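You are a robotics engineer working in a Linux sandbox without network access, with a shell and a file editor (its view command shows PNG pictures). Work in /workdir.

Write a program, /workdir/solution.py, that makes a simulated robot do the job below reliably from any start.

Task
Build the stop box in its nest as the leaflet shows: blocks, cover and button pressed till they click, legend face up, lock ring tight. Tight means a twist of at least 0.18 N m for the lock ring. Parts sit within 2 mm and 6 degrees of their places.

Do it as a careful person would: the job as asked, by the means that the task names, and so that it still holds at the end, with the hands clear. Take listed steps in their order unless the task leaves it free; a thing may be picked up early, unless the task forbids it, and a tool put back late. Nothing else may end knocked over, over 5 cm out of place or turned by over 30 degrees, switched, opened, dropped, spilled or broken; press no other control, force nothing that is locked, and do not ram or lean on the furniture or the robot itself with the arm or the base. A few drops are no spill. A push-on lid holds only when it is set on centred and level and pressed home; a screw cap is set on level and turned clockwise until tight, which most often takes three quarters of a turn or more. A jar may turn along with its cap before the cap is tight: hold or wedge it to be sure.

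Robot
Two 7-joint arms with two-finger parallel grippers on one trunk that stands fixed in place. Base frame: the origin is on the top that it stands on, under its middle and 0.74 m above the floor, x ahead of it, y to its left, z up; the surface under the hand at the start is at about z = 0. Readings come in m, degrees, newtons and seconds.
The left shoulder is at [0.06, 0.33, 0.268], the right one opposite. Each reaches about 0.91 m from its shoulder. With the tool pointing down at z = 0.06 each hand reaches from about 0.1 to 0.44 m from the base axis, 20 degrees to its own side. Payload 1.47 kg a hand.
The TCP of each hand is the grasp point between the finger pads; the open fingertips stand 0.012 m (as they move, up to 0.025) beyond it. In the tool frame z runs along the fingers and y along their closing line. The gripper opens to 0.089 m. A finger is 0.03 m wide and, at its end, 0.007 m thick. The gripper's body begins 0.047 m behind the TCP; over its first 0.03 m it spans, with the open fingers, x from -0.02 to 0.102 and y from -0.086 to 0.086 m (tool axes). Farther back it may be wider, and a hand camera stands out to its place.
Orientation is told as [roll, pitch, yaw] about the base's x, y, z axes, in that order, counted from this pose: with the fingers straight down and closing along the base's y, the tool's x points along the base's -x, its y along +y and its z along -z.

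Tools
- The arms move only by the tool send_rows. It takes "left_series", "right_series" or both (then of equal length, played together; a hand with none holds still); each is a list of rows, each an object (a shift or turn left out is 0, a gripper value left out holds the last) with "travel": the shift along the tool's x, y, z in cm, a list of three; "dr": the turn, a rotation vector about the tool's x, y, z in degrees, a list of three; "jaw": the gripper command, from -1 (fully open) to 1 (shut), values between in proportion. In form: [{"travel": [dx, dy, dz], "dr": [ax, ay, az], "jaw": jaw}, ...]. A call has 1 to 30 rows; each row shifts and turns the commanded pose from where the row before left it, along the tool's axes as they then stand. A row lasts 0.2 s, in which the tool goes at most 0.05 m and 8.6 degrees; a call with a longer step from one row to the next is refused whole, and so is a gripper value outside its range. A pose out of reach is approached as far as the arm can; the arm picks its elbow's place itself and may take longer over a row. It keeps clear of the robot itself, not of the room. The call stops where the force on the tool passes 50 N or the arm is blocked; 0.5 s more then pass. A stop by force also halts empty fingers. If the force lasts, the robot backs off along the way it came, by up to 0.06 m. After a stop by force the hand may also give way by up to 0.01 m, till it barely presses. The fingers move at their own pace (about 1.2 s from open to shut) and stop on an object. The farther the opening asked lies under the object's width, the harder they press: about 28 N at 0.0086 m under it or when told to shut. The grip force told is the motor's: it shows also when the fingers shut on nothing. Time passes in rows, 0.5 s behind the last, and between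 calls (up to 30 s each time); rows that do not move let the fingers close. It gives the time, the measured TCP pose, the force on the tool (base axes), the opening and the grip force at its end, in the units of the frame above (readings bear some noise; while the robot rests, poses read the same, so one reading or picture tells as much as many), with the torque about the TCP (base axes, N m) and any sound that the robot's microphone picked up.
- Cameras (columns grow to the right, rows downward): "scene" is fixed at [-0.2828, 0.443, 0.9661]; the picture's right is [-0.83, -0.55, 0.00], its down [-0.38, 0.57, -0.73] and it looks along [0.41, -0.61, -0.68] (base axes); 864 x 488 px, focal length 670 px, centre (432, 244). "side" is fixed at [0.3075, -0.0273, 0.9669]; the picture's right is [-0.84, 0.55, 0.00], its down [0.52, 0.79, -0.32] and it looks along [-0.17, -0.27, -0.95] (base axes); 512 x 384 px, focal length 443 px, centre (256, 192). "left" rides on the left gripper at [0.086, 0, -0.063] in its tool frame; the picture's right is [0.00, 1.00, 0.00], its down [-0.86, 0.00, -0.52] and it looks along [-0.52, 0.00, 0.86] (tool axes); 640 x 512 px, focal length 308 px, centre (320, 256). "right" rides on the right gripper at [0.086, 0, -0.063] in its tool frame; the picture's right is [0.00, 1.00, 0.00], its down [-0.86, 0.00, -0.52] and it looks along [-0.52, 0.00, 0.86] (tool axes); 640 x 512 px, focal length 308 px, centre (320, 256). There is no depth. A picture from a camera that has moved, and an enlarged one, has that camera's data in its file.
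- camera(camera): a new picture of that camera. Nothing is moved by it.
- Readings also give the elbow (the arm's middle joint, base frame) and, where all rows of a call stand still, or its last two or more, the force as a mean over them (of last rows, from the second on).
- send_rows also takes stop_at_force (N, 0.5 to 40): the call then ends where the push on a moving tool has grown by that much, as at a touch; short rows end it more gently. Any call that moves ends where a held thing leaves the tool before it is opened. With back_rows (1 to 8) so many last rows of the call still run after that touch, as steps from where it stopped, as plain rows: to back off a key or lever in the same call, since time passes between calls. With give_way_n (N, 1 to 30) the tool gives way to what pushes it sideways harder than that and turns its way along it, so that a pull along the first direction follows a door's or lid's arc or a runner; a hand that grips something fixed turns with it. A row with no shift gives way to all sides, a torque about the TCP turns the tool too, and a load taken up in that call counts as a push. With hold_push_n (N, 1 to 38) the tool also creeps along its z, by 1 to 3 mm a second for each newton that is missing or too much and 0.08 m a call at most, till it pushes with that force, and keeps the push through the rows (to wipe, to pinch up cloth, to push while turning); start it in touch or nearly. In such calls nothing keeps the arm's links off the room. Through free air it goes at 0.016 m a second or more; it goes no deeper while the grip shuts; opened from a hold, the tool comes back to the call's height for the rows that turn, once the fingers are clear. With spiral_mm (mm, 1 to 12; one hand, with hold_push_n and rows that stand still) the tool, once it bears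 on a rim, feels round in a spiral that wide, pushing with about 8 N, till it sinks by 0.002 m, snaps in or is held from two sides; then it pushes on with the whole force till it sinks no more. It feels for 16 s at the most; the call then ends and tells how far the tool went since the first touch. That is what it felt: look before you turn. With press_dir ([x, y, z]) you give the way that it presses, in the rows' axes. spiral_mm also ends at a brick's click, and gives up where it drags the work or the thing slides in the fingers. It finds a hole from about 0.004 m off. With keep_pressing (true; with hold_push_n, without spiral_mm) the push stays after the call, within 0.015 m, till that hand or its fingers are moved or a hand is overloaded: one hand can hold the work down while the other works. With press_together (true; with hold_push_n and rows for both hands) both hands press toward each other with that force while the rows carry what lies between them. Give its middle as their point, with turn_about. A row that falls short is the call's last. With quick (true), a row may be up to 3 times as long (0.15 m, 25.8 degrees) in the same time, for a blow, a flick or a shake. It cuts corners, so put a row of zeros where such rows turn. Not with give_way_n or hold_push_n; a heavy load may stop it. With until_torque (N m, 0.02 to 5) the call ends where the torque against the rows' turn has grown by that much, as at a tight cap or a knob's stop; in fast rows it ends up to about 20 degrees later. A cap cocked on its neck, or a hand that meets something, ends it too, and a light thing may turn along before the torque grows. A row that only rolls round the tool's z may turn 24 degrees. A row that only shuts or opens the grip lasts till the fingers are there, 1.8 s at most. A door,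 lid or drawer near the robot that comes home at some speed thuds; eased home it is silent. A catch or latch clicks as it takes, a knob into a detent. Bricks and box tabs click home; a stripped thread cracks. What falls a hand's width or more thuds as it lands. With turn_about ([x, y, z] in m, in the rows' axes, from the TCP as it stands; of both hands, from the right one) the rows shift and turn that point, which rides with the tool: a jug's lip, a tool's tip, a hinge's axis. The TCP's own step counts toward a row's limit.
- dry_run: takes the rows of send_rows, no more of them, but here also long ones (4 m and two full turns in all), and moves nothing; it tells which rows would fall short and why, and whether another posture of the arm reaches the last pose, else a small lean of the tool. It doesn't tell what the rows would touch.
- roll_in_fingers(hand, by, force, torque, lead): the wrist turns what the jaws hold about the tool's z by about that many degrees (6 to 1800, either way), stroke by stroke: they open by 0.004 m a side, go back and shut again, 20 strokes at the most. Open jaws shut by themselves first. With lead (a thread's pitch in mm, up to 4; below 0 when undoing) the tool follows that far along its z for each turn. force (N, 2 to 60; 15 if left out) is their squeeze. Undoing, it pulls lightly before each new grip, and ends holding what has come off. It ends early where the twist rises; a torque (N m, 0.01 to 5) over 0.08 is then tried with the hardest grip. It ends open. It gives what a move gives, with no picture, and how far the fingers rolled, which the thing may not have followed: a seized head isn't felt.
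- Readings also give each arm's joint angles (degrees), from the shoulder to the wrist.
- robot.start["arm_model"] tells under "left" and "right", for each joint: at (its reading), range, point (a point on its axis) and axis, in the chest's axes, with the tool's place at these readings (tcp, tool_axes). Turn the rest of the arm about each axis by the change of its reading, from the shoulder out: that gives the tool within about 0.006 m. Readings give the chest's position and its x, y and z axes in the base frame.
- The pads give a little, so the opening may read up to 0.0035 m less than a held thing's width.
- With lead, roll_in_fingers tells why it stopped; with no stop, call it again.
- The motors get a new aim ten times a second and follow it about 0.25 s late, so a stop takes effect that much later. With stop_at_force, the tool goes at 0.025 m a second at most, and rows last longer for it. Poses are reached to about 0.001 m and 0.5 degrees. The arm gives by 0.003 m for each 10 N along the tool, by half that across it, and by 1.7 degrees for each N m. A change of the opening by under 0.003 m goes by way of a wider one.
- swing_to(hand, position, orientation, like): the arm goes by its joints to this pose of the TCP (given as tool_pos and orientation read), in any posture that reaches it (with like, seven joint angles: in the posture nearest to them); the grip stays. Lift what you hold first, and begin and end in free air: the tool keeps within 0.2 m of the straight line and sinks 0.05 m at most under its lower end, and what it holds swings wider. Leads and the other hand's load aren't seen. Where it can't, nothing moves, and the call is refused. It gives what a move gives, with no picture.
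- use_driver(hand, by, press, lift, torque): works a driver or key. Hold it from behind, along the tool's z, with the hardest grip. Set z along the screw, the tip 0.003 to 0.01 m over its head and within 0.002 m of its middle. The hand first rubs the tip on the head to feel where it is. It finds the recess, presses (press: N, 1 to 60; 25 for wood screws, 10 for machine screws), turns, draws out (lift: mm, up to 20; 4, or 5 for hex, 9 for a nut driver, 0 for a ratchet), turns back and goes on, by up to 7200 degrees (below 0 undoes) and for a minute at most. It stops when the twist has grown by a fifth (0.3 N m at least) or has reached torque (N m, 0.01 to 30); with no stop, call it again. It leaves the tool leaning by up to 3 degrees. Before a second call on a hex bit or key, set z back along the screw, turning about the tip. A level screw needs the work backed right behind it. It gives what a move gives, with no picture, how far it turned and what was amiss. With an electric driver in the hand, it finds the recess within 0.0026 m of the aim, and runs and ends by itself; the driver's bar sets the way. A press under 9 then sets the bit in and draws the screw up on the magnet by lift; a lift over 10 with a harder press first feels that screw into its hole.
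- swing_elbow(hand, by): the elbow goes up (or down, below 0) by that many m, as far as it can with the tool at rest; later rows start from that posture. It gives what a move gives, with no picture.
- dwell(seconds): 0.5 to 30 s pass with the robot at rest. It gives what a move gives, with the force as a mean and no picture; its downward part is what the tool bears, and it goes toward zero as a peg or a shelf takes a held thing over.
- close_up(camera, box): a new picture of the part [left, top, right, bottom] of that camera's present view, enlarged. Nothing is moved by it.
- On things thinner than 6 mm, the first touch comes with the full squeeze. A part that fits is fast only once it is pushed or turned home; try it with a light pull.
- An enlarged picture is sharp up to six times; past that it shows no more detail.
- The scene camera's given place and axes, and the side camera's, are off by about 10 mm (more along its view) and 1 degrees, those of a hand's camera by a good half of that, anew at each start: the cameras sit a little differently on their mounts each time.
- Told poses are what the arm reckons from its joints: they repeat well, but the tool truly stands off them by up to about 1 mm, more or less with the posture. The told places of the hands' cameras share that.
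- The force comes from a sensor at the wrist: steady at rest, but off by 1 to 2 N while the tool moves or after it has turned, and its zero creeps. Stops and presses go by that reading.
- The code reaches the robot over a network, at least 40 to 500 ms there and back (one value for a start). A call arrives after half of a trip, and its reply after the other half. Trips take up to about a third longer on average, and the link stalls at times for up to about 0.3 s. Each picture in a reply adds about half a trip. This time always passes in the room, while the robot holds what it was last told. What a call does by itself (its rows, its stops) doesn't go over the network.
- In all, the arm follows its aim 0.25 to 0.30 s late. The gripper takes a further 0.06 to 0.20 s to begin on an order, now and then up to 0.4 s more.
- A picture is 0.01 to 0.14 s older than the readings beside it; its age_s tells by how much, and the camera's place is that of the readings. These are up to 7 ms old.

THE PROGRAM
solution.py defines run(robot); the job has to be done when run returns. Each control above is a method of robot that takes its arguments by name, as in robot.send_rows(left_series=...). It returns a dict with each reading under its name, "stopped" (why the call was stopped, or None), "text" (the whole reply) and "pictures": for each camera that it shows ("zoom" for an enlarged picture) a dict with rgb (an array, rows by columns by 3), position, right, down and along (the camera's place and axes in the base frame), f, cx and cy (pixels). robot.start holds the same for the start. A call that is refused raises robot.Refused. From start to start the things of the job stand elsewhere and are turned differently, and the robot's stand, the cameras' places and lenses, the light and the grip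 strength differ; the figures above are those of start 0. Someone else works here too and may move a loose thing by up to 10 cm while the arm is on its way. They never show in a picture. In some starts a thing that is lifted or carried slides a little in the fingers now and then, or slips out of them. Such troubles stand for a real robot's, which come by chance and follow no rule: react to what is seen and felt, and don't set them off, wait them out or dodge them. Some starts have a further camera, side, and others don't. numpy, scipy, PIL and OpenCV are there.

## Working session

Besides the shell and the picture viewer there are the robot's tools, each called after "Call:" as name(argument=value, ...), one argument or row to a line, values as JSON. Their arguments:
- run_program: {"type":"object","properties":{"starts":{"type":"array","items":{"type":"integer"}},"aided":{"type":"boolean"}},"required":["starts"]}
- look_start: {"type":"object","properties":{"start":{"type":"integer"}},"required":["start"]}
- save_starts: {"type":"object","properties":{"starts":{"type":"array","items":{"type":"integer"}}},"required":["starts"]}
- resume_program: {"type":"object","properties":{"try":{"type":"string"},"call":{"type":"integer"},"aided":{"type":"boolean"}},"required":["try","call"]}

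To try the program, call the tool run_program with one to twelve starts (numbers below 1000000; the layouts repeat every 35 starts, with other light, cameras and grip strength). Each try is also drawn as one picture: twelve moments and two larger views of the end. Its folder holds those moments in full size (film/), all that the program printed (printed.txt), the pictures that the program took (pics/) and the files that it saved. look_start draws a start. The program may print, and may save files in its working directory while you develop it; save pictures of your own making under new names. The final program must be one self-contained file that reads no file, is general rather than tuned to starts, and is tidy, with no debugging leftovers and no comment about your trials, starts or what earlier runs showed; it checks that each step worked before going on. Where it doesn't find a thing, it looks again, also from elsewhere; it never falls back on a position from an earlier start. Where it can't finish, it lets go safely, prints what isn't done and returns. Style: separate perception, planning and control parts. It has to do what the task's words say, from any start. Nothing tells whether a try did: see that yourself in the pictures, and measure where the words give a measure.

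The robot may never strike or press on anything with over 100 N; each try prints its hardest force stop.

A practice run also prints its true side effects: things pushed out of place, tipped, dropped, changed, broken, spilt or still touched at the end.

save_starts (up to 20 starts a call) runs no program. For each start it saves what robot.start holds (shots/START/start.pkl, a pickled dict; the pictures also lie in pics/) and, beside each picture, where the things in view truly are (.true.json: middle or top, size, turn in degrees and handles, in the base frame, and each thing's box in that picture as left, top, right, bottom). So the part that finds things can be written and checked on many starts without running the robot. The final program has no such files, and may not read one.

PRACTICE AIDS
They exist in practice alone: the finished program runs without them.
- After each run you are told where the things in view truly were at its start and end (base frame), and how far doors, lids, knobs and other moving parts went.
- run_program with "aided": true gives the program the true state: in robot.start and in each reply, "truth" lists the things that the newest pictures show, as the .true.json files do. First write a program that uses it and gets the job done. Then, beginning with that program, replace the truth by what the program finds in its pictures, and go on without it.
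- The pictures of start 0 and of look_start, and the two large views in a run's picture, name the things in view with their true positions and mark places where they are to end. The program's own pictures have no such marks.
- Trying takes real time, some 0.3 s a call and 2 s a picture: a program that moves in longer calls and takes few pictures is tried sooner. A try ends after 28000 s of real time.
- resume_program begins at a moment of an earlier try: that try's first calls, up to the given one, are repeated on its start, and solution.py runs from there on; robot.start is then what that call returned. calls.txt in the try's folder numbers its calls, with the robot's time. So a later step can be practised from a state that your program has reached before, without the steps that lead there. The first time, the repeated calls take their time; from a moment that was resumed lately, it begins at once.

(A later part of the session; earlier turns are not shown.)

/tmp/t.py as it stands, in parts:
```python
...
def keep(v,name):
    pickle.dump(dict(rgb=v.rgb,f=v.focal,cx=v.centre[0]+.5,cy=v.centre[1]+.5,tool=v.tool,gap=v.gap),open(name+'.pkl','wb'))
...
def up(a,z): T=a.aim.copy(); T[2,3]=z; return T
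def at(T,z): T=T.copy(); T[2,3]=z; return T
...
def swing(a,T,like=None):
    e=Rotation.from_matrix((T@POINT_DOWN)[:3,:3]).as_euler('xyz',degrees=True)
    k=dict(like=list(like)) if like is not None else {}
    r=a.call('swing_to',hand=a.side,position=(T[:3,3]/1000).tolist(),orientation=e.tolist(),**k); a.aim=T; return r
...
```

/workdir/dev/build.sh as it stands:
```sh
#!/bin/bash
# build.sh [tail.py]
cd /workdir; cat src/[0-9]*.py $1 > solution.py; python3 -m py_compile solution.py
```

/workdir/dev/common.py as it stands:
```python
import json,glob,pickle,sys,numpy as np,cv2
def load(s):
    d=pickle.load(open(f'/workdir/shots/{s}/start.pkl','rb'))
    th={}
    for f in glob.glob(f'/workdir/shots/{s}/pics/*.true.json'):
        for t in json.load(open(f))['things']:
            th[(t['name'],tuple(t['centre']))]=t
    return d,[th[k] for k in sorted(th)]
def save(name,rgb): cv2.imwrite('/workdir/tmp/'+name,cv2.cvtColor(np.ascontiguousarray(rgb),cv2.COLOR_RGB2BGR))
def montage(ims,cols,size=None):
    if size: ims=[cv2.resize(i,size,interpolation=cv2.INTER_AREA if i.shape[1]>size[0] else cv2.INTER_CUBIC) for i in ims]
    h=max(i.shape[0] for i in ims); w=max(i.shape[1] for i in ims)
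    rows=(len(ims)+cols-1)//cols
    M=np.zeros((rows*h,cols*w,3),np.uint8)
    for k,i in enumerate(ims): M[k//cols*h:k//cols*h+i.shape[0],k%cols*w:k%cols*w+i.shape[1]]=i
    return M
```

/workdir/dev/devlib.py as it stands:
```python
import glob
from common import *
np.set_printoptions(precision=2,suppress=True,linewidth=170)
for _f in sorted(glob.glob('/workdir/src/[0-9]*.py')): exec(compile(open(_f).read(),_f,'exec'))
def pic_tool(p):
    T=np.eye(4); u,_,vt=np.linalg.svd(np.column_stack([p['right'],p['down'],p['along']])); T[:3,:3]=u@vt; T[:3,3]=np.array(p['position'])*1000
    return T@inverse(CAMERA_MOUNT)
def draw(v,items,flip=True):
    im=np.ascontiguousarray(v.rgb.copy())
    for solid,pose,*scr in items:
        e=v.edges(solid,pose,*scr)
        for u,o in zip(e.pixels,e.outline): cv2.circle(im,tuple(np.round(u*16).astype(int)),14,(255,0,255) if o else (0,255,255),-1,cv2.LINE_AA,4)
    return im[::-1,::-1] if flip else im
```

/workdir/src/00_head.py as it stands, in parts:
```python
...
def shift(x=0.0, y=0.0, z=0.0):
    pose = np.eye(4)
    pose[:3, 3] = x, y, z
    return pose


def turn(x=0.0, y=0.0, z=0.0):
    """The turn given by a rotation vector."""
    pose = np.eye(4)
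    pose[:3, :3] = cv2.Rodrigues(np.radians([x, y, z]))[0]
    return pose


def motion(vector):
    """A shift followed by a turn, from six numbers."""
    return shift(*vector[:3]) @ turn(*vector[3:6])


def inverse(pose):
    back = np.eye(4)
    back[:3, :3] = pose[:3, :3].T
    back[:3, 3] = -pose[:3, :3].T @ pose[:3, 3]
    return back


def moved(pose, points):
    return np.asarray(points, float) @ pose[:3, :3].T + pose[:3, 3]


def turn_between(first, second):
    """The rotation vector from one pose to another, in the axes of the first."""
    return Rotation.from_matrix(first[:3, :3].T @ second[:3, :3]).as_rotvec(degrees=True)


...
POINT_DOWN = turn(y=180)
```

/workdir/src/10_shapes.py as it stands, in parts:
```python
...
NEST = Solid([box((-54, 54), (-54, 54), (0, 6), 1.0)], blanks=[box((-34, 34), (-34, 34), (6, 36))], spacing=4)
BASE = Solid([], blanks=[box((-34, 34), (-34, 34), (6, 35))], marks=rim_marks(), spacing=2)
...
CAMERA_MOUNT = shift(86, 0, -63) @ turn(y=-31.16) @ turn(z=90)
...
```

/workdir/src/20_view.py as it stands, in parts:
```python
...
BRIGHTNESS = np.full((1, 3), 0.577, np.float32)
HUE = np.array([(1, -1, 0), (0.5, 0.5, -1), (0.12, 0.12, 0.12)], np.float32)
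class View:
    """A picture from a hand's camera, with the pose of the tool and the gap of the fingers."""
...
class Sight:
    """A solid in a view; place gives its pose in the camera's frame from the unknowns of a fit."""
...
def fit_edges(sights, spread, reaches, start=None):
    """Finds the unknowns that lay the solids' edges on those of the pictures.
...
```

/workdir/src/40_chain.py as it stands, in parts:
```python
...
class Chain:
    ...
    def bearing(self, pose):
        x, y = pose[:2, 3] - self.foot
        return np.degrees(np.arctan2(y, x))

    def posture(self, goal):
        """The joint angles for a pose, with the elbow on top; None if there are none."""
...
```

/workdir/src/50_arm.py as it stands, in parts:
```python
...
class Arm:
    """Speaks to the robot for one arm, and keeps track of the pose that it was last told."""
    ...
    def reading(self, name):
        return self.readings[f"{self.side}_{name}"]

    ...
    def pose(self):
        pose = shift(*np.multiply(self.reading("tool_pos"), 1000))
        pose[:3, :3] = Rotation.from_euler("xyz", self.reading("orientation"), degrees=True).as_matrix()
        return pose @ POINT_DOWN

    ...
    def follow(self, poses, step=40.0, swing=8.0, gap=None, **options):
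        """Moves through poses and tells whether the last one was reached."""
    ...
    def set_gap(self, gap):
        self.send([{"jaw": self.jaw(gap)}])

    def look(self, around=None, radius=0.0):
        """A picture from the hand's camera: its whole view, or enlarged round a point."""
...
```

View /workdir/tmp/o.png

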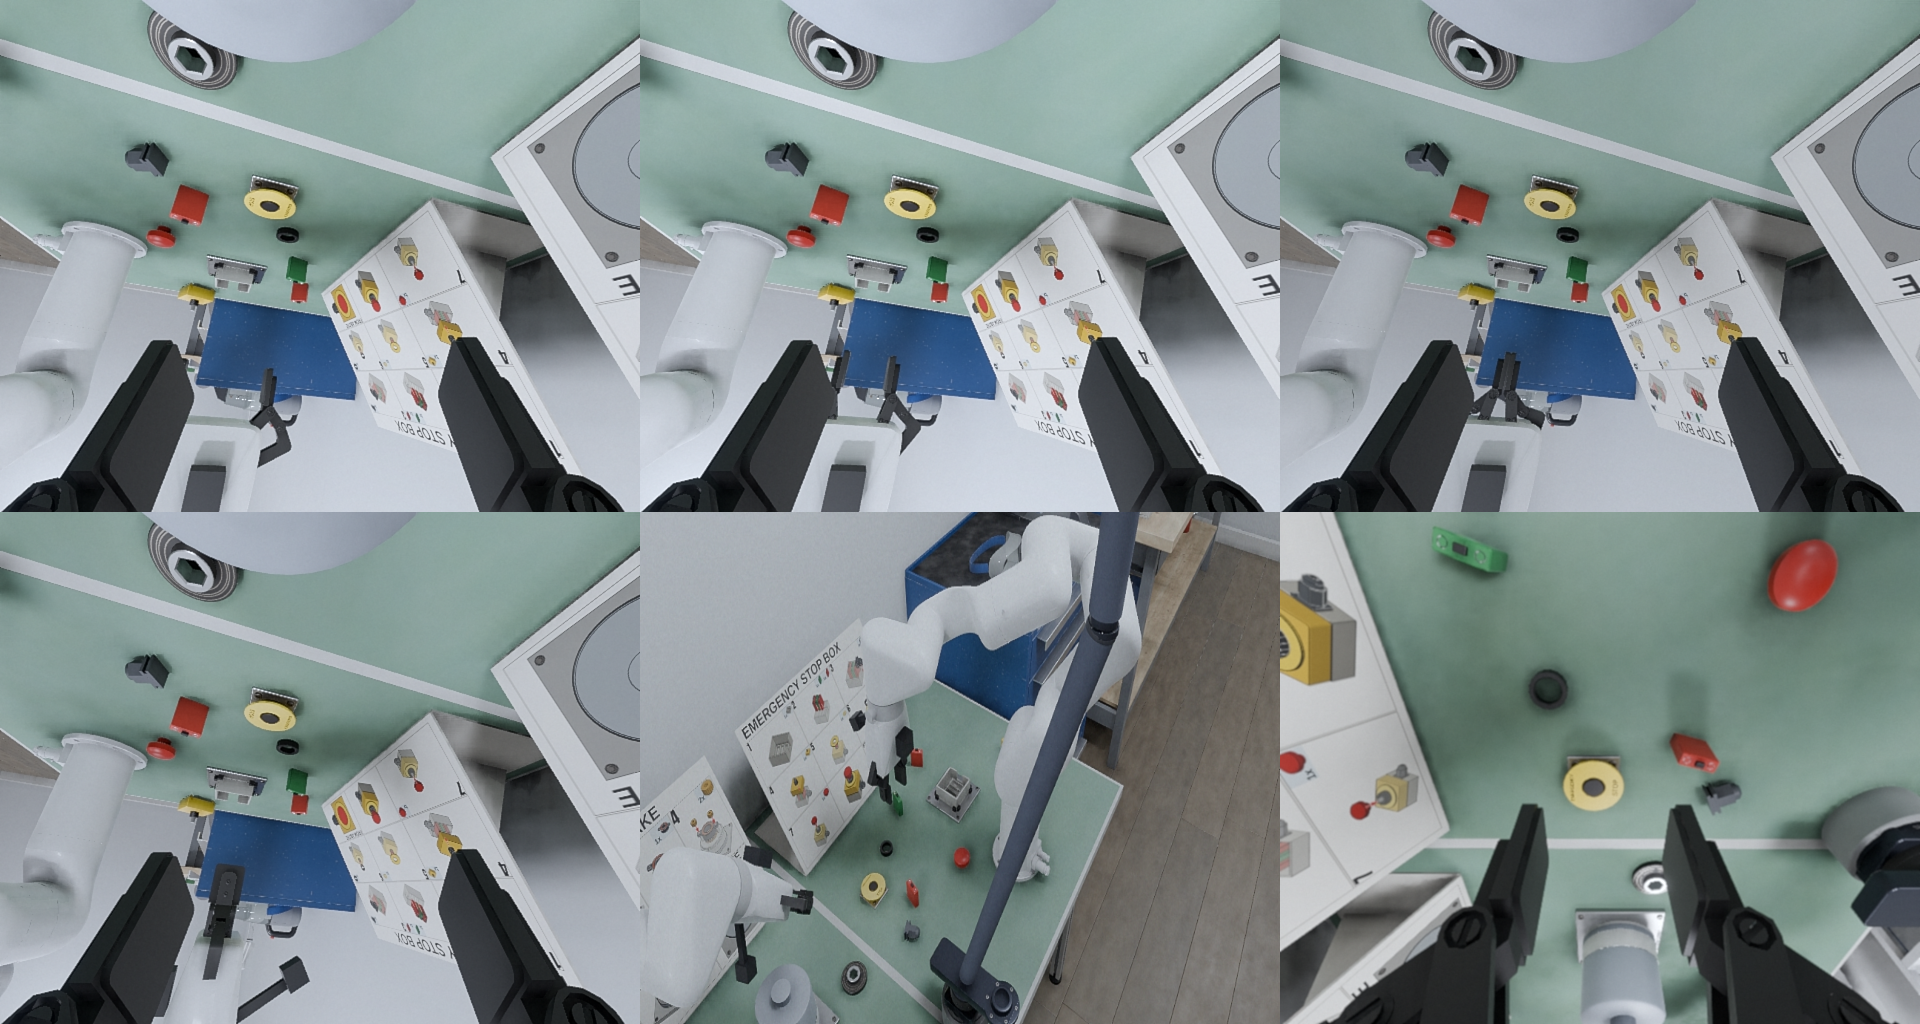

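View /workdir/tmp/o2.png

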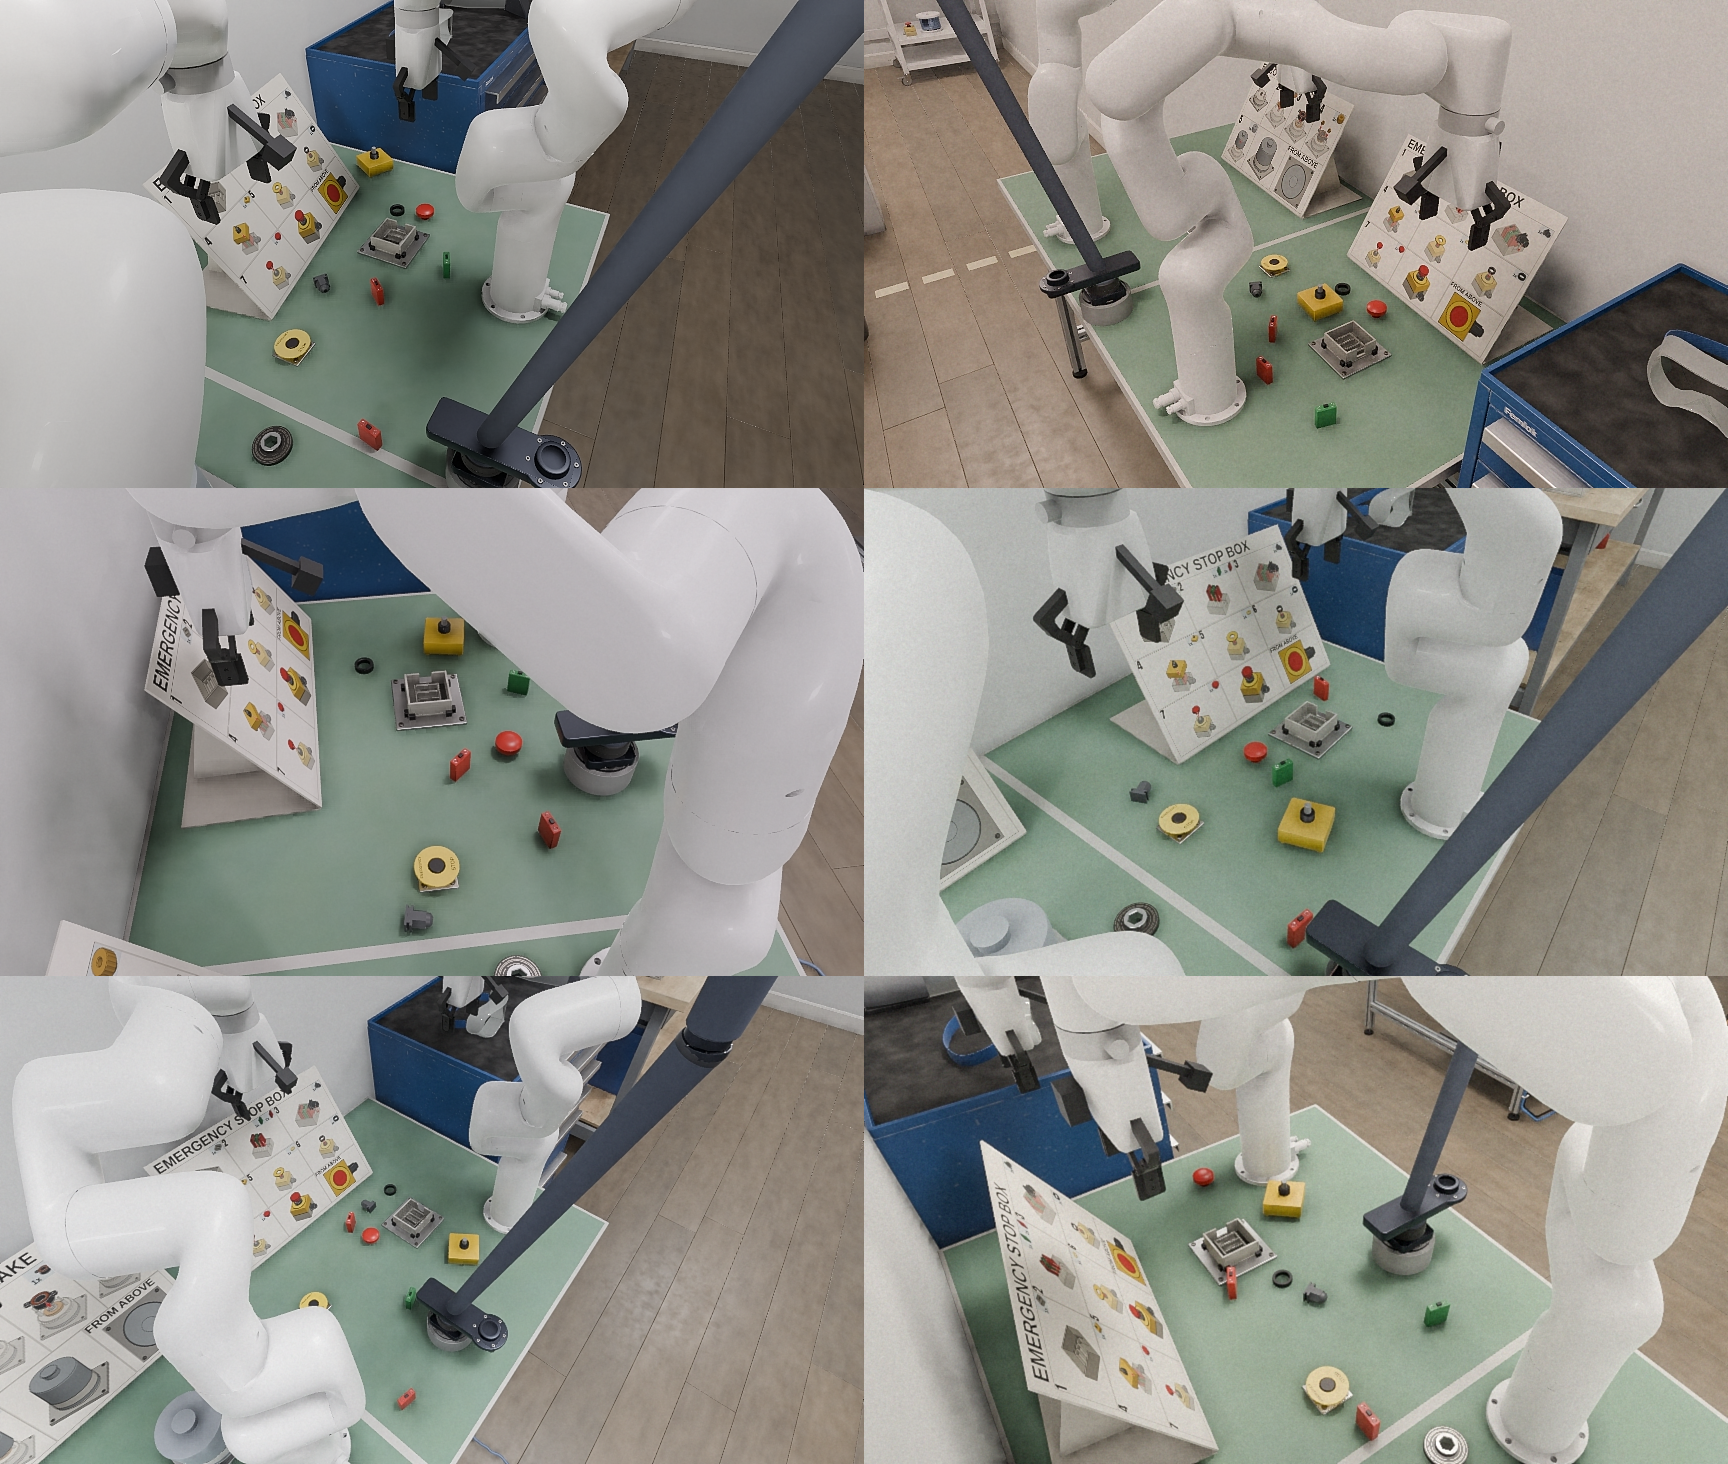

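```bash
cd /workdir/dev && cat > e11.py <<'EOF'
def tool_at(x,y,z,head,tilt=0): return shift(x,y,z)@turn(z=head)@turn(y=tilt)@turn(z=180)@POINT_DOWN
def sw(a,T):
    q=a.chain.posture(T); ok=q is not None and a.swing(T,q)
    if not ok: print('swing failed',a.side,T[:3,3],q)
    return ok
def run(robot):
    rd=dict(robot.start); a=Arm(robot,'right',rd); l=Arm(robot,'left',rd)
    things={}
    def note():
        for t in rd.get('truth',[]): things[(t['name'],tuple(t['centre']))]=t
    note()
    for h in (l,a):
        print(h.side,h.pose[:3,3],h.reading('joint angles')); print(h.follow([up(h,380)]))
    keep(l.look(),'left_first'); note()
    j7=l.reading('joint angles')[6]
    sw(l,tool_at(60+300*np.cos(.7),330+300*np.sin(.7),380,40+np.clip(j7,-170,170)))
    keep(l.look(),'left_park'); note()
    keep(l.look(moved(l.pose,(0,0,0)),50),'left_open')
    l.set_gap(0); keep(l.look(moved(l.pose,(0,0,5)),30),'left_shut')
    for k,st in enumerate([(200,-520,380,-60,-19),(340,-520,380,-20,0),(360,-230,380,0,0),(340,60,380,20,0),(200,120,380,70,-19),(250,-150,380,45,-19)]):
        if sw(a,tool_at(*st)): keep(a.look(),'s%d'%k); note()
    base=[t for t in things.values() if 'box base' in t['name']][0]
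    x,y=np.array(base['centre'][:2])*1000
    b=a.chain.bearing(shift(x,y,0))
    sw(a,tool_at(x,y,200,0))
    keep(a.look(moved(a.pose,(0,0,0)),50),'right_open')
    a.set_gap(0); keep(a.look(moved(a.pose,(0,0,5)),30),'right_shut'); a.set_gap(88.7)
    for k,h in enumerate((-90,0,90,-180 if b<0 else 180)):
        if sw(a,tool_at(x,y,140,h)):
            a.follow([at(a.aim,90)]); keep(a.look((x,y,25),62),'n%d'%k); note(); a.follow([at(a.aim,140)])
    pickle.dump(list(things.values()),open('things.pkl','wb'))
    print('t',rd['t'])
EOF
cat exp_common.py e11.py > /tmp/t.py; ./build.sh /tmp/t.py; python3 -c "
from common import *
d,th=load(0); print(d['arm_model']['right']['range'])"
```

```text
[[-175.0, 175.0], [-116.0, 118.0], [-175.0, 175.0], [-3.0, 181.0], [-175.0, 175.0], [-95.0, 178.0], [-175.0, 175.0]]
```

Call:
run_program(
  starts=[0,14,27,31],
  aided=true,
)

```text
start 0: the program ran to its end; ended at 47 s after 41 calls; force stops 0; side effects: none; picture: runs/021_start0/film.png
truly, at the start (base frame, m): cable gland middle [0.176, -0.045, 0.01], turned -157.0 degrees; legend plate middle [0.308, -0.06, 0.018], turned -90.0 degrees; stop box cover middle [0.198, -0.572, 0.031], turned 65.0 degrees; lock ring middle [0.346, -0.152, 0.005], turned 32.0 degrees; mushroom button middle [0.166, -0.233, 0.014], turned 140.0 degrees; red contact block middle [0.219, -0.1, 0.022], turned 74.0 degrees; green contact block middle [0.384, -0.247, 0.022], turned 71.0 degrees; red contact block middle [0.422, -0.38, 0.022], turned -62.0 degrees; leaflet middle [0.571, -0.2, 0.133], turned -89.0 degrees; stop box base middle [0.283, -0.365, 0.021], turned -90.0 degrees; worn brake disc middle [0.233, 0.09, 0.008], turned -80.0 degrees; leaflet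 middle [0.572, 0.295, 0.133], turned -90.0 degrees
truly, at the end (base frame, m): cable gland middle [0.176, -0.045, 0.01], turned -157.0 degrees; legend plate middle [0.308, -0.06, 0.018], turned -90.0 degrees; stop box cover middle [0.198, -0.572, 0.031], turned 65.0 degrees; lock ring middle [0.346, -0.152, 0.005], turned 32.0 degrees; mushroom button middle [0.166, -0.233, 0.014], turned 140.0 degrees; red contact block middle [0.219, -0.1, 0.022], turned 74.0 degrees; green contact block middle [0.384, -0.247, 0.022], turned 71.0 degrees; red contact block middle [0.422, -0.38, 0.022], turned -62.0 degrees; stop box base middle [0.283, -0.365, 0.021], turned -90.0 degrees; leaflet middle [0.571, -0.2, 0.133], turned -89.0 degrees
left [460.4 -45.4 225.4] [39.4, 15.3, 4.2, 98.1, -1.2, 66.6, -136.0]
True
right [ 346.5 -449.3  331.8] [-50.4, -35.7, 20.0, 129.5, 11.4, 84.6, 145.0]
True
t 47.3

start 14: the program ran to its end; ended at 57 s after 41 calls; force stops 0; side effects: none; picture: runs/021_start14/film.png
truly, at the start (base frame, m): cable gland middle [0.288, 0.205, 0.01], turned 169.0 degrees; legend plate middle [0.258, 0.14, 0.018], turned -90.0 degrees; stop box cover middle [0.188, -0.303, 0.031], turned -10.0 degrees; lock ring middle [0.331, -0.261, 0.005], turned -158.0 degrees; mushroom button middle [0.125, -0.051, 0.014], turned 151.0 degrees; red contact block middle [0.103, 0.107, 0.022], turned 16.0 degrees; green contact block middle [0.083, -0.172, 0.022], turned 64.0 degrees; red contact block middle [0.203, -0.017, 0.022], turned 132.0 degrees; safety goggles middle [0.418, -0.68, 0.257], turned -80.0 degrees; leaflet middle [0.509, -0.184, 0.133], turned -88.0 degrees; stop box base middle [0.233, -0.165, 0.021],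 turned -90.0 degrees; top tool cabinet drawer middle [0.316, -0.83, 0.123], slid to 0.0 (shut 0.0, open 0.375)
truly, at the end (base frame, m): cable gland middle [0.288, 0.205, 0.01], turned 169.0 degrees; legend plate middle [0.258, 0.14, 0.018], turned -90.0 degrees; stop box cover middle [0.188, -0.303, 0.031], turned -10.0 degrees; lock ring middle [0.331, -0.261, 0.005], turned -158.0 degrees; mushroom button middle [0.125, -0.051, 0.014], turned 151.0 degrees; red contact block middle [0.103, 0.107, 0.022], turned 16.0 degrees; green contact block middle [0.083, -0.172, 0.022], turned 64.0 degrees; red contact block middle [0.203, -0.017, 0.022], turned 132.0 degrees; stop box base middle [0.233, -0.165, 0.021], turned -90.0 degrees; leaflet middle [0.509, -0.184, 0.133], turned -88.0 degrees; joint cover middle [0.223, 0.425, 0.083], turned -90.0 degrees; leaflet middle [0.522, 0.495, 0.133], turned -90.0 degrees
truly, parts that move: top tool cabinet drawer slides from 0 (shut) to 375 (open) mm: 0 at the start, 0 to 0 on the way, 0 at the end
left [462.7 -16.6 277.7] [31.3, 10.6, 10.4, 95.9, -2.0, 73.7, -137.8]
True
right [ 376.8 -508.2  338.2] [-62.0, -25.3, 25.6, 120.6, 10.8, 82.7, 140.1]
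True
t 57.3

start 27: the program ran to its end; ended at 51 s after 41 calls; force stops 0; side effects: none; picture: runs/021_start27/film.png
truly, at the start (base frame, m): cable gland middle [0.352, -0.132, 0.01], turned 5.0 degrees; legend plate middle [0.258, 0.14, 0.018], turned -90.0 degrees; stop box cover middle [0.084, -0.166, 0.031], turned -146.0 degrees; lock ring middle [0.342, -0.207, 0.005], turned -93.0 degrees; mushroom button middle [0.28, -0.065, 0.014], turned -7.0 degrees; red contact block middle [0.342, -0.063, 0.022], turned 30.0 degrees; green contact block middle [0.103, 0.005, 0.022], turned 18.0 degrees; red contact block middle [-0.019, 0.169, 0.022], turned -12.0 degrees; safety goggles middle [0.418, -0.68, 0.257], turned -80.0 degrees; leaflet middle [0.523, -0.019, 0.133], turned -93.0 degrees; top tool cabinet drawer middle [0.316, -0.83, 0.123], slid to 0.0 (shut 0.0, open 0.375); stop box base middle [0.233, -0.165, 0.021], turned -90.0 degrees; second tool cabinet drawer middle [0.316, -0.83, 0.015], slid to 0.0 (shut 0.0, open 0.375)
truly, at the end (base frame, m): cable gland middle [0.352, -0.132, 0.01], turned 5.0 degrees; legend plate middle [0.258, 0.14, 0.018], turned -90.0 degrees; stop box cover middle [0.084, -0.166, 0.031], turned -146.0 degrees; lock ring middle [0.342, -0.207, 0.005], turned -93.0 degrees; mushroom button middle [0.28, -0.065, 0.014], turned -7.0 degrees; red contact block middle [0.342, -0.063, 0.022], turned 30.0 degrees; green contact block middle [0.103, 0.005, 0.022], turned 18.0 degrees; red contact block middle [-0.019, 0.169, 0.022], turned -12.0 degrees; stop box base middle [0.233, -0.165, 0.021], turned -90.0 degrees; joint cover middle [0.223, 0.425, 0.083], turned -90.0 degrees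; leaflet middle [0.523, -0.019, 0.133], turned -93.0 degrees; leaflet middle [0.522, 0.495, 0.133], turned -90.0 degrees
truly, parts that move: top tool cabinet drawer slides from 0 (shut) to 375 (open) mm: 0 at the start, 0 to 0 on the way, 0 at the end; second tool cabinet drawer slides from 0 (shut) to 375 (open) mm: 0 at the start, 0 to 0 on the way, 0 at the end
left [462.  -26.2 349.2] [31.7, 12.7, 11.6, 81.6, -2.5, 86.1, -136.7]
True
right [ 358.6 -512.9  326.7] [-58.1, -27.2, 20.8, 124.7, 9.5, 81.1, 139.1]
True
t 50.6

start 31: the program ran to its end; ended at 52 s after 41 calls; force stops 0; side effects: none; picture: runs/021_start31/film.png
truly, at the start (base frame, m): cable gland middle [0.175, -0.001, 0.01], turned 119.0 degrees; legend plate middle [0.258, 0.14, 0.018], turned -90.0 degrees; stop box cover middle [0.096, -0.211, 0.031], turned -41.0 degrees; lock ring middle [0.198, -0.063, 0.005], turned 64.0 degrees; mushroom button middle [0.187, -0.354, 0.014], turned 144.0 degrees; red contact block middle [0.248, 0.213, 0.022], turned 0.0 degrees; green contact block middle [0.054, 0.136, 0.022], turned 77.0 degrees; red contact block middle [0.275, -0.089, 0.022], turned -30.0 degrees; safety goggles middle [0.418, -0.68, 0.257], turned -80.0 degrees; leaflet middle [0.489, -0.091, 0.133], turned -98.0 degrees; stop box base middle [0.233, -0.165, 0.021], turned -90.0 degrees; top tool cabinet drawer middle [0.316, -0.83, 0.123], slid to 0.0 (shut 0.0, open 0.375); second tool cabinet drawer middle [0.316, -0.83, 0.015], slid to 0.0 (shut 0.0, open 0.375)
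truly, at the end (base frame, m): cable gland middle [0.175, -0.001, 0.01], turned 119.0 degrees; legend plate middle [0.258, 0.14, 0.018], turned -90.0 degrees; stop box cover middle [0.096, -0.211, 0.031], turned -41.0 degrees; lock ring middle [0.198, -0.063, 0.005], turned 64.0 degrees; mushroom button middle [0.187, -0.354, 0.014], turned 144.0 degrees; red contact block middle [0.248, 0.213, 0.022], turned 0.0 degrees; green contact block middle [0.054, 0.136, 0.022], turned 77.0 degrees; red contact block middle [0.275, -0.089, 0.022], turned -30.0 degrees; stop box base middle [0.233, -0.165, 0.021], turned -90.0 degrees; leaflet middle [0.489, -0.091, 0.133], turned -98.0 degrees; joint cover middle [0.223, 0.425, 0.083], turned -90.0 degrees; leaflet middle [0.522, 0.495, 0.133], turned -90.0 degrees
truly, parts that move: top tool cabinet drawer slides from 0 (shut) to 375 (open) mm: 0 at the start, 0 to 0 on the way, 0 at the end; second tool cabinet drawer slides from 0 (shut) to 375 (open) mm: 0 at the start, 0 to 0 on the way, 0 at the end
left [384.8 -74.1 314.3] [45.7, 7.8, 6.0, 93.4, -0.8, 78.9, -128.1]
True
right [ 417.  -486.4  254.8] [-73.7, -23.4, 43.8, 128.7, 17.0, 69.6, 141.7]
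True
t 52.0
```

```bash
cd /workdir; ls runs; tail -n 20 runs/02[1-4]*/printed.txt
```

```text
003_start0
004_start0
005_start0
006_start0
007_start0
008_start0
009_start0
010_start0
011_start0
012_start0
013_start0
014_start0
015_start0
016_start0
017_start0
018_start0
019_start0
020_start0
021_start0
021_start14
021_start27
021_start31
==> runs/021_start0/printed.txt <==
left [460.4 -45.4 225.4] [39.4, 15.3, 4.2, 98.1, -1.2, 66.6, -136.0]
True
right [ 346.5 -449.3  331.8] [-50.4, -35.7, 20.0, 129.5, 11.4, 84.6, 145.0]
True
t 47.3

==> runs/021_start14/printed.txt <==
left [462.7 -16.6 277.7] [31.3, 10.6, 10.4, 95.9, -2.0, 73.7, -137.8]
True
right [ 376.8 -508.2  338.2] [-62.0, -25.3, 25.6, 120.6, 10.8, 82.7, 140.1]
True
t 57.3

==> runs/021_start27/printed.txt <==
left [462.  -26.2 349.2] [31.7, 12.7, 11.6, 81.6, -2.5, 86.1, -136.7]
True
right [ 358.6 -512.9  326.7] [-58.1, -27.2, 20.8, 124.7, 9.5, 81.1, 139.1]
True
t 50.6

==> runs/021_start31/printed.txt <==
left [384.8 -74.1 314.3] [45.7, 7.8, 6.0, 93.4, -0.8, 78.9, -128.1]
True
right [ 417.  -486.4  254.8] [-73.7, -23.4, 43.8, 128.7, 17.0, 69.6, 141.7]
True
t 52.0
```

```bash
cd /workdir/dev; cat > /tmp/v.py <<'EOF'
import sys; sys.path.insert(0,'/workdir/dev')
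from common import *
def L(r,n): return pickle.load(open(f'/workdir/runs/{r}/{n}.pkl','rb'))['rgb']
save('o.png',montage([L('021_start27','s%d'%k) for k in range(6)]+[L('021_start0','s%d'%k) for k in (1,2,4)],3,(640,512)))
save('o2.png',montage([L('021_start14',n) for n in ('left_open','left_shut','right_open','right_shut','n0','n1')],3,(640,512)))
EOF
python3 /tmp/v.py
```

```text
(no output)
```

View /workdir/tmp/o.png

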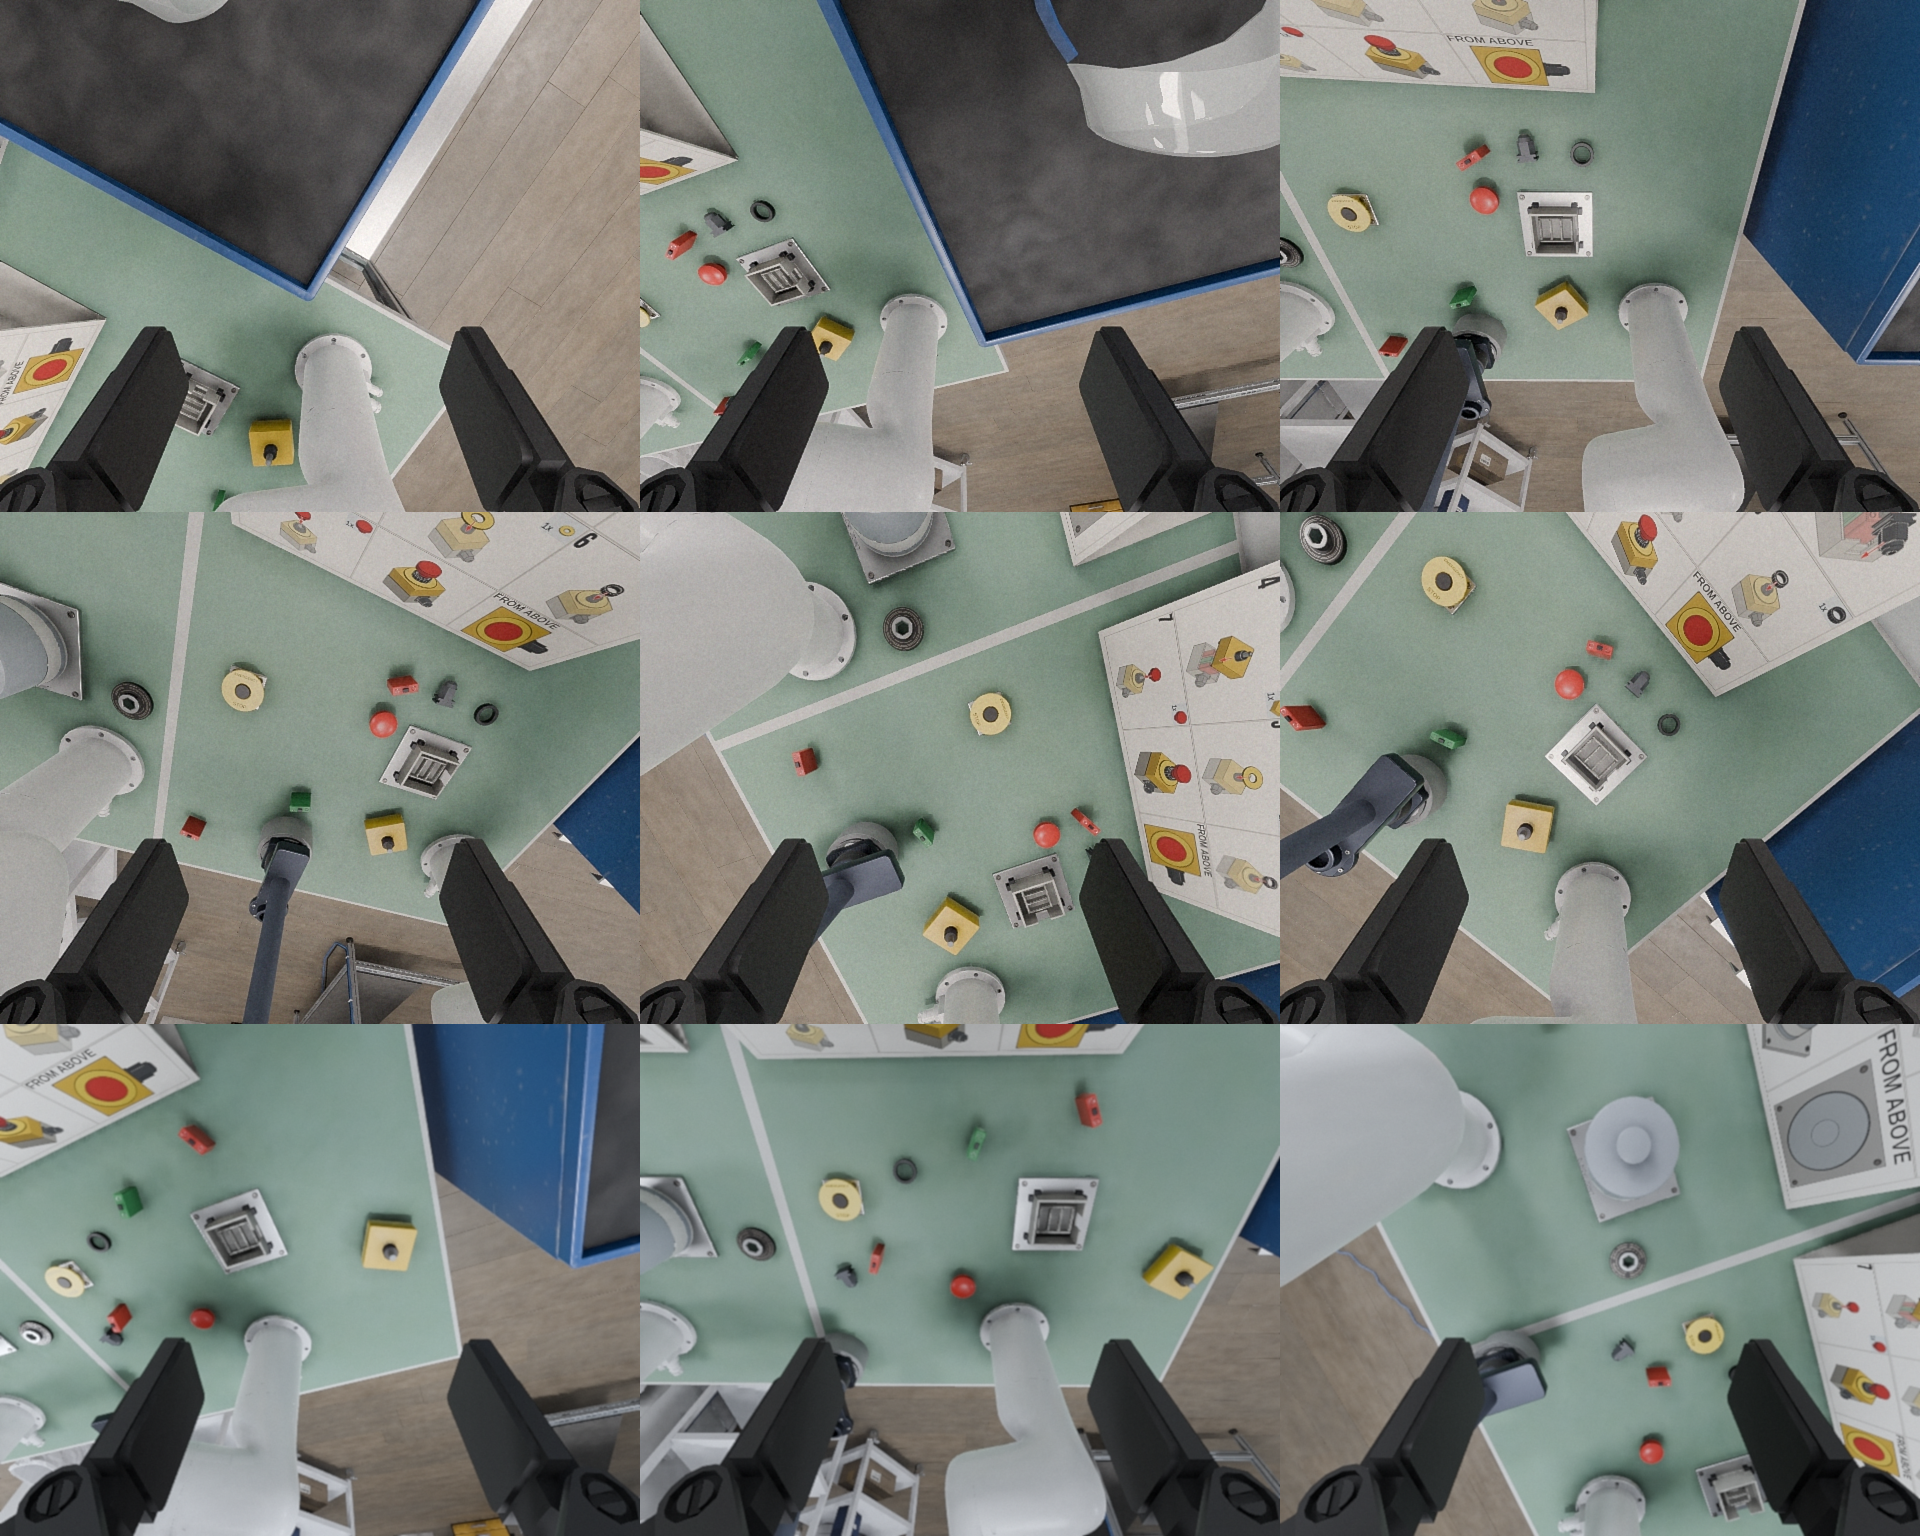

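View /workdir/tmp/o2.png

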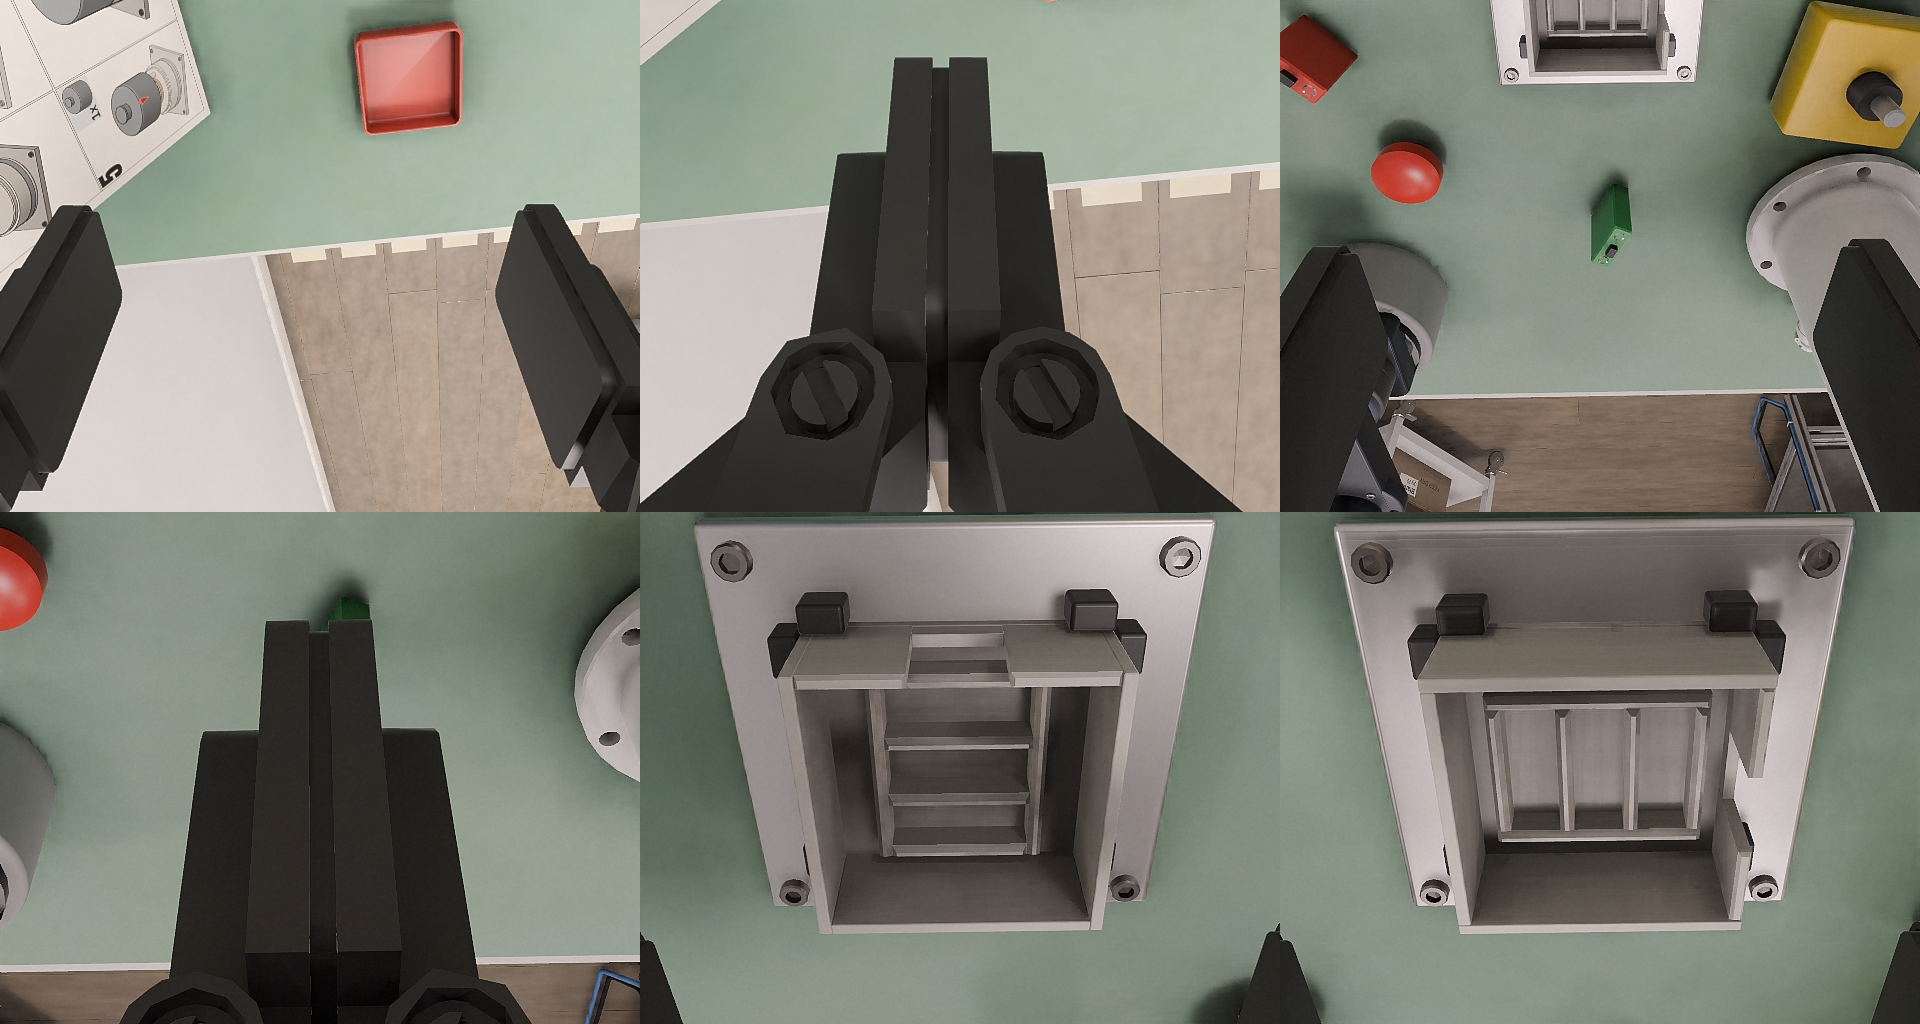

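```bash
cd /workdir/dev; cat >> devlib.py <<'EOF'
class Cam:
    def __init__(s,m=None): s.mount=CAMERA_MOUNT if m is None else m
def LV(run,name,cam):
    d=pickle.load(open(f'/workdir/runs/{run}/{name}.pkl','rb')); return View(d,d['tool'],d['gap'],cam)
def things(run): return pickle.load(open(f'/workdir/runs/{run}/things.pkl','rb'))
def vec(T): return np.r_[T[:3,3],turn_between(np.eye(4),T)]
EOF
cat > c1.py <<'EOF'
from devlib import *
def bundle(run):
    cam=Cam(); vs=[LV(run,'n%d'%k,cam) for k in range(4)]
    b=[t for t in things(run) if 'box base' in t['name']][0]
    B0=shift(b['centre'][0]*1000,b['centre'][1]*1000,0)@turn(z=b['yaw'])
    M=lambda x:CAMERA_MOUNT@motion(x[:6]); Bf=lambda x:B0@motion([x[6],x[7],0,0,0,x[8]])
    x=np.zeros(9)
    for solid,ch,reaches in ((NEST,HUE,(12,10,8,6,4,2,1)),(BASE,BRIGHTNESS,(1,.7,.5,.4,.4))):
        for r in reaches:
            cam.mount=CAMERA_MOUNT
            # views carry the present mount so that expected edges are right
            cam.mount=M(x)
            s=[Sight(v,solid,lambda x,v=v:inverse(v.tool@M(x))@Bf(x),ch) for v in vs]
            x,sh=fit_edges(s,[5,5,5,1,1,1,2,2,2],[r],x)
        print(run,x,np.round(sh,2))
    cam.mount=M(x)
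    return cam,vs,Bf(x),x
if __name__=='__main__':
  for s in (0,14,27,31):
    cam,vs,B,x=bundle('021_start%d'%s)
    for v in vs:
        y,sh=fit_edges([Sight(v,BASE,lambda y:inverse(v.pose)@B@motion([y[0],y[1],y[2],0,0,y[3]]),BRIGHTNESS)],[2,2,2,2],[.6,.4,.4]); print('   single',y,sh)
    if s==14: save('o.png',montage([draw(v,[(BASE,B),(NEST,B)],False) for v in vs],2))
EOF
python3 c1.py
```

```text
021_start0 [-2.23  2.52  5.69 -0.54 -0.04  0.02  0.3   0.39 -0.29] [0.72 1.   1.   1.  ]
021_start0 [-1.83  2.69  1.8  -0.68 -0.17 -0.05  0.51 -0.14 -0.15] [0.85 1.   0.71 0.85]
   single [-0.06  0.02 -0.11  0.02] [np.float64(0.8709677419354839)]
   single [-0.11 -0.19 -0.22 -0.17] [np.float64(1.0)]
   single [ 0.32  0.35 -0.77 -0.14] [np.float64(0.8791208791208791)]
   single [ 0.09 -0.17  0.22  0.02] [np.float64(0.8461538461538461)]
021_start14 [-0.4  -5.17 11.99  0.03  0.38  0.55 -0.17 -0.07  0.24] [0.91 0.95 0.98 0.99]
021_start14 [-0.17 -2.75  7.69  0.7   0.29  0.39 -0.06 -0.34  0.36] [0.99 0.99 0.93 1.  ]
   single [ 0.63 -0.01  0.52  0.02] [np.float64(0.989247311827957)]
   single [0.12 0.18 0.35 0.04] [np.float64(0.989010989010989)]
   single [ 0.    0.   -0.17  0.01] [np.float64(0.9560439560439561)]
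   single [-0.03  0.22 -0.23 -0.05] [np.float64(1.0)]
021_start27 [ 1.57 -3.42  6.67 -0.25  0.17 -0.01 -0.29 -0.06  0.  ] [0.6  0.56 0.57 0.57]
021_start27 [ 4.27  1.9   2.82  1.94 -0.93 -0.61  0.01 -0.14  0.86] [0.52 0.57 0.46 0.55]
   single [ 0.62 -0.03 -0.03  0.11] [np.float64(0.4838709677419355)]
   single [ 0.1   0.23  0.3  -0.08] [np.float64(0.5604395604395604)]
   single [ 0.86 -0.48 -1.11 -0.55] [np.float64(0.6813186813186813)]
   single [ 0.23  0.4  -1.02 -1.23] [np.float64(0.5934065934065934)]
021_start31 [ 1.73  0.13  5.49  0.21 -0.06 -0.27  0.62 -0.35 -0.37] [1.   0.94 1.   1.  ]
021_start31 [ 2.3   2.64  0.77  0.9  -0.2  -0.46  0.62 -0.71 -0.26] [0.95 1.   0.88 1.  ]
   single [0.4  0.13 0.44 0.08] [np.float64(0.9354838709677419)]
   single [ 0.03  0.06  0.15 -0.05] [np.float64(1.0)]
   single [ 0.05  0.08 -0.08  0.09] [np.float64(0.9010989010989011)]
   single [-0.07  0.14 -0.35  0.07] [np.float64(1.0)]
```

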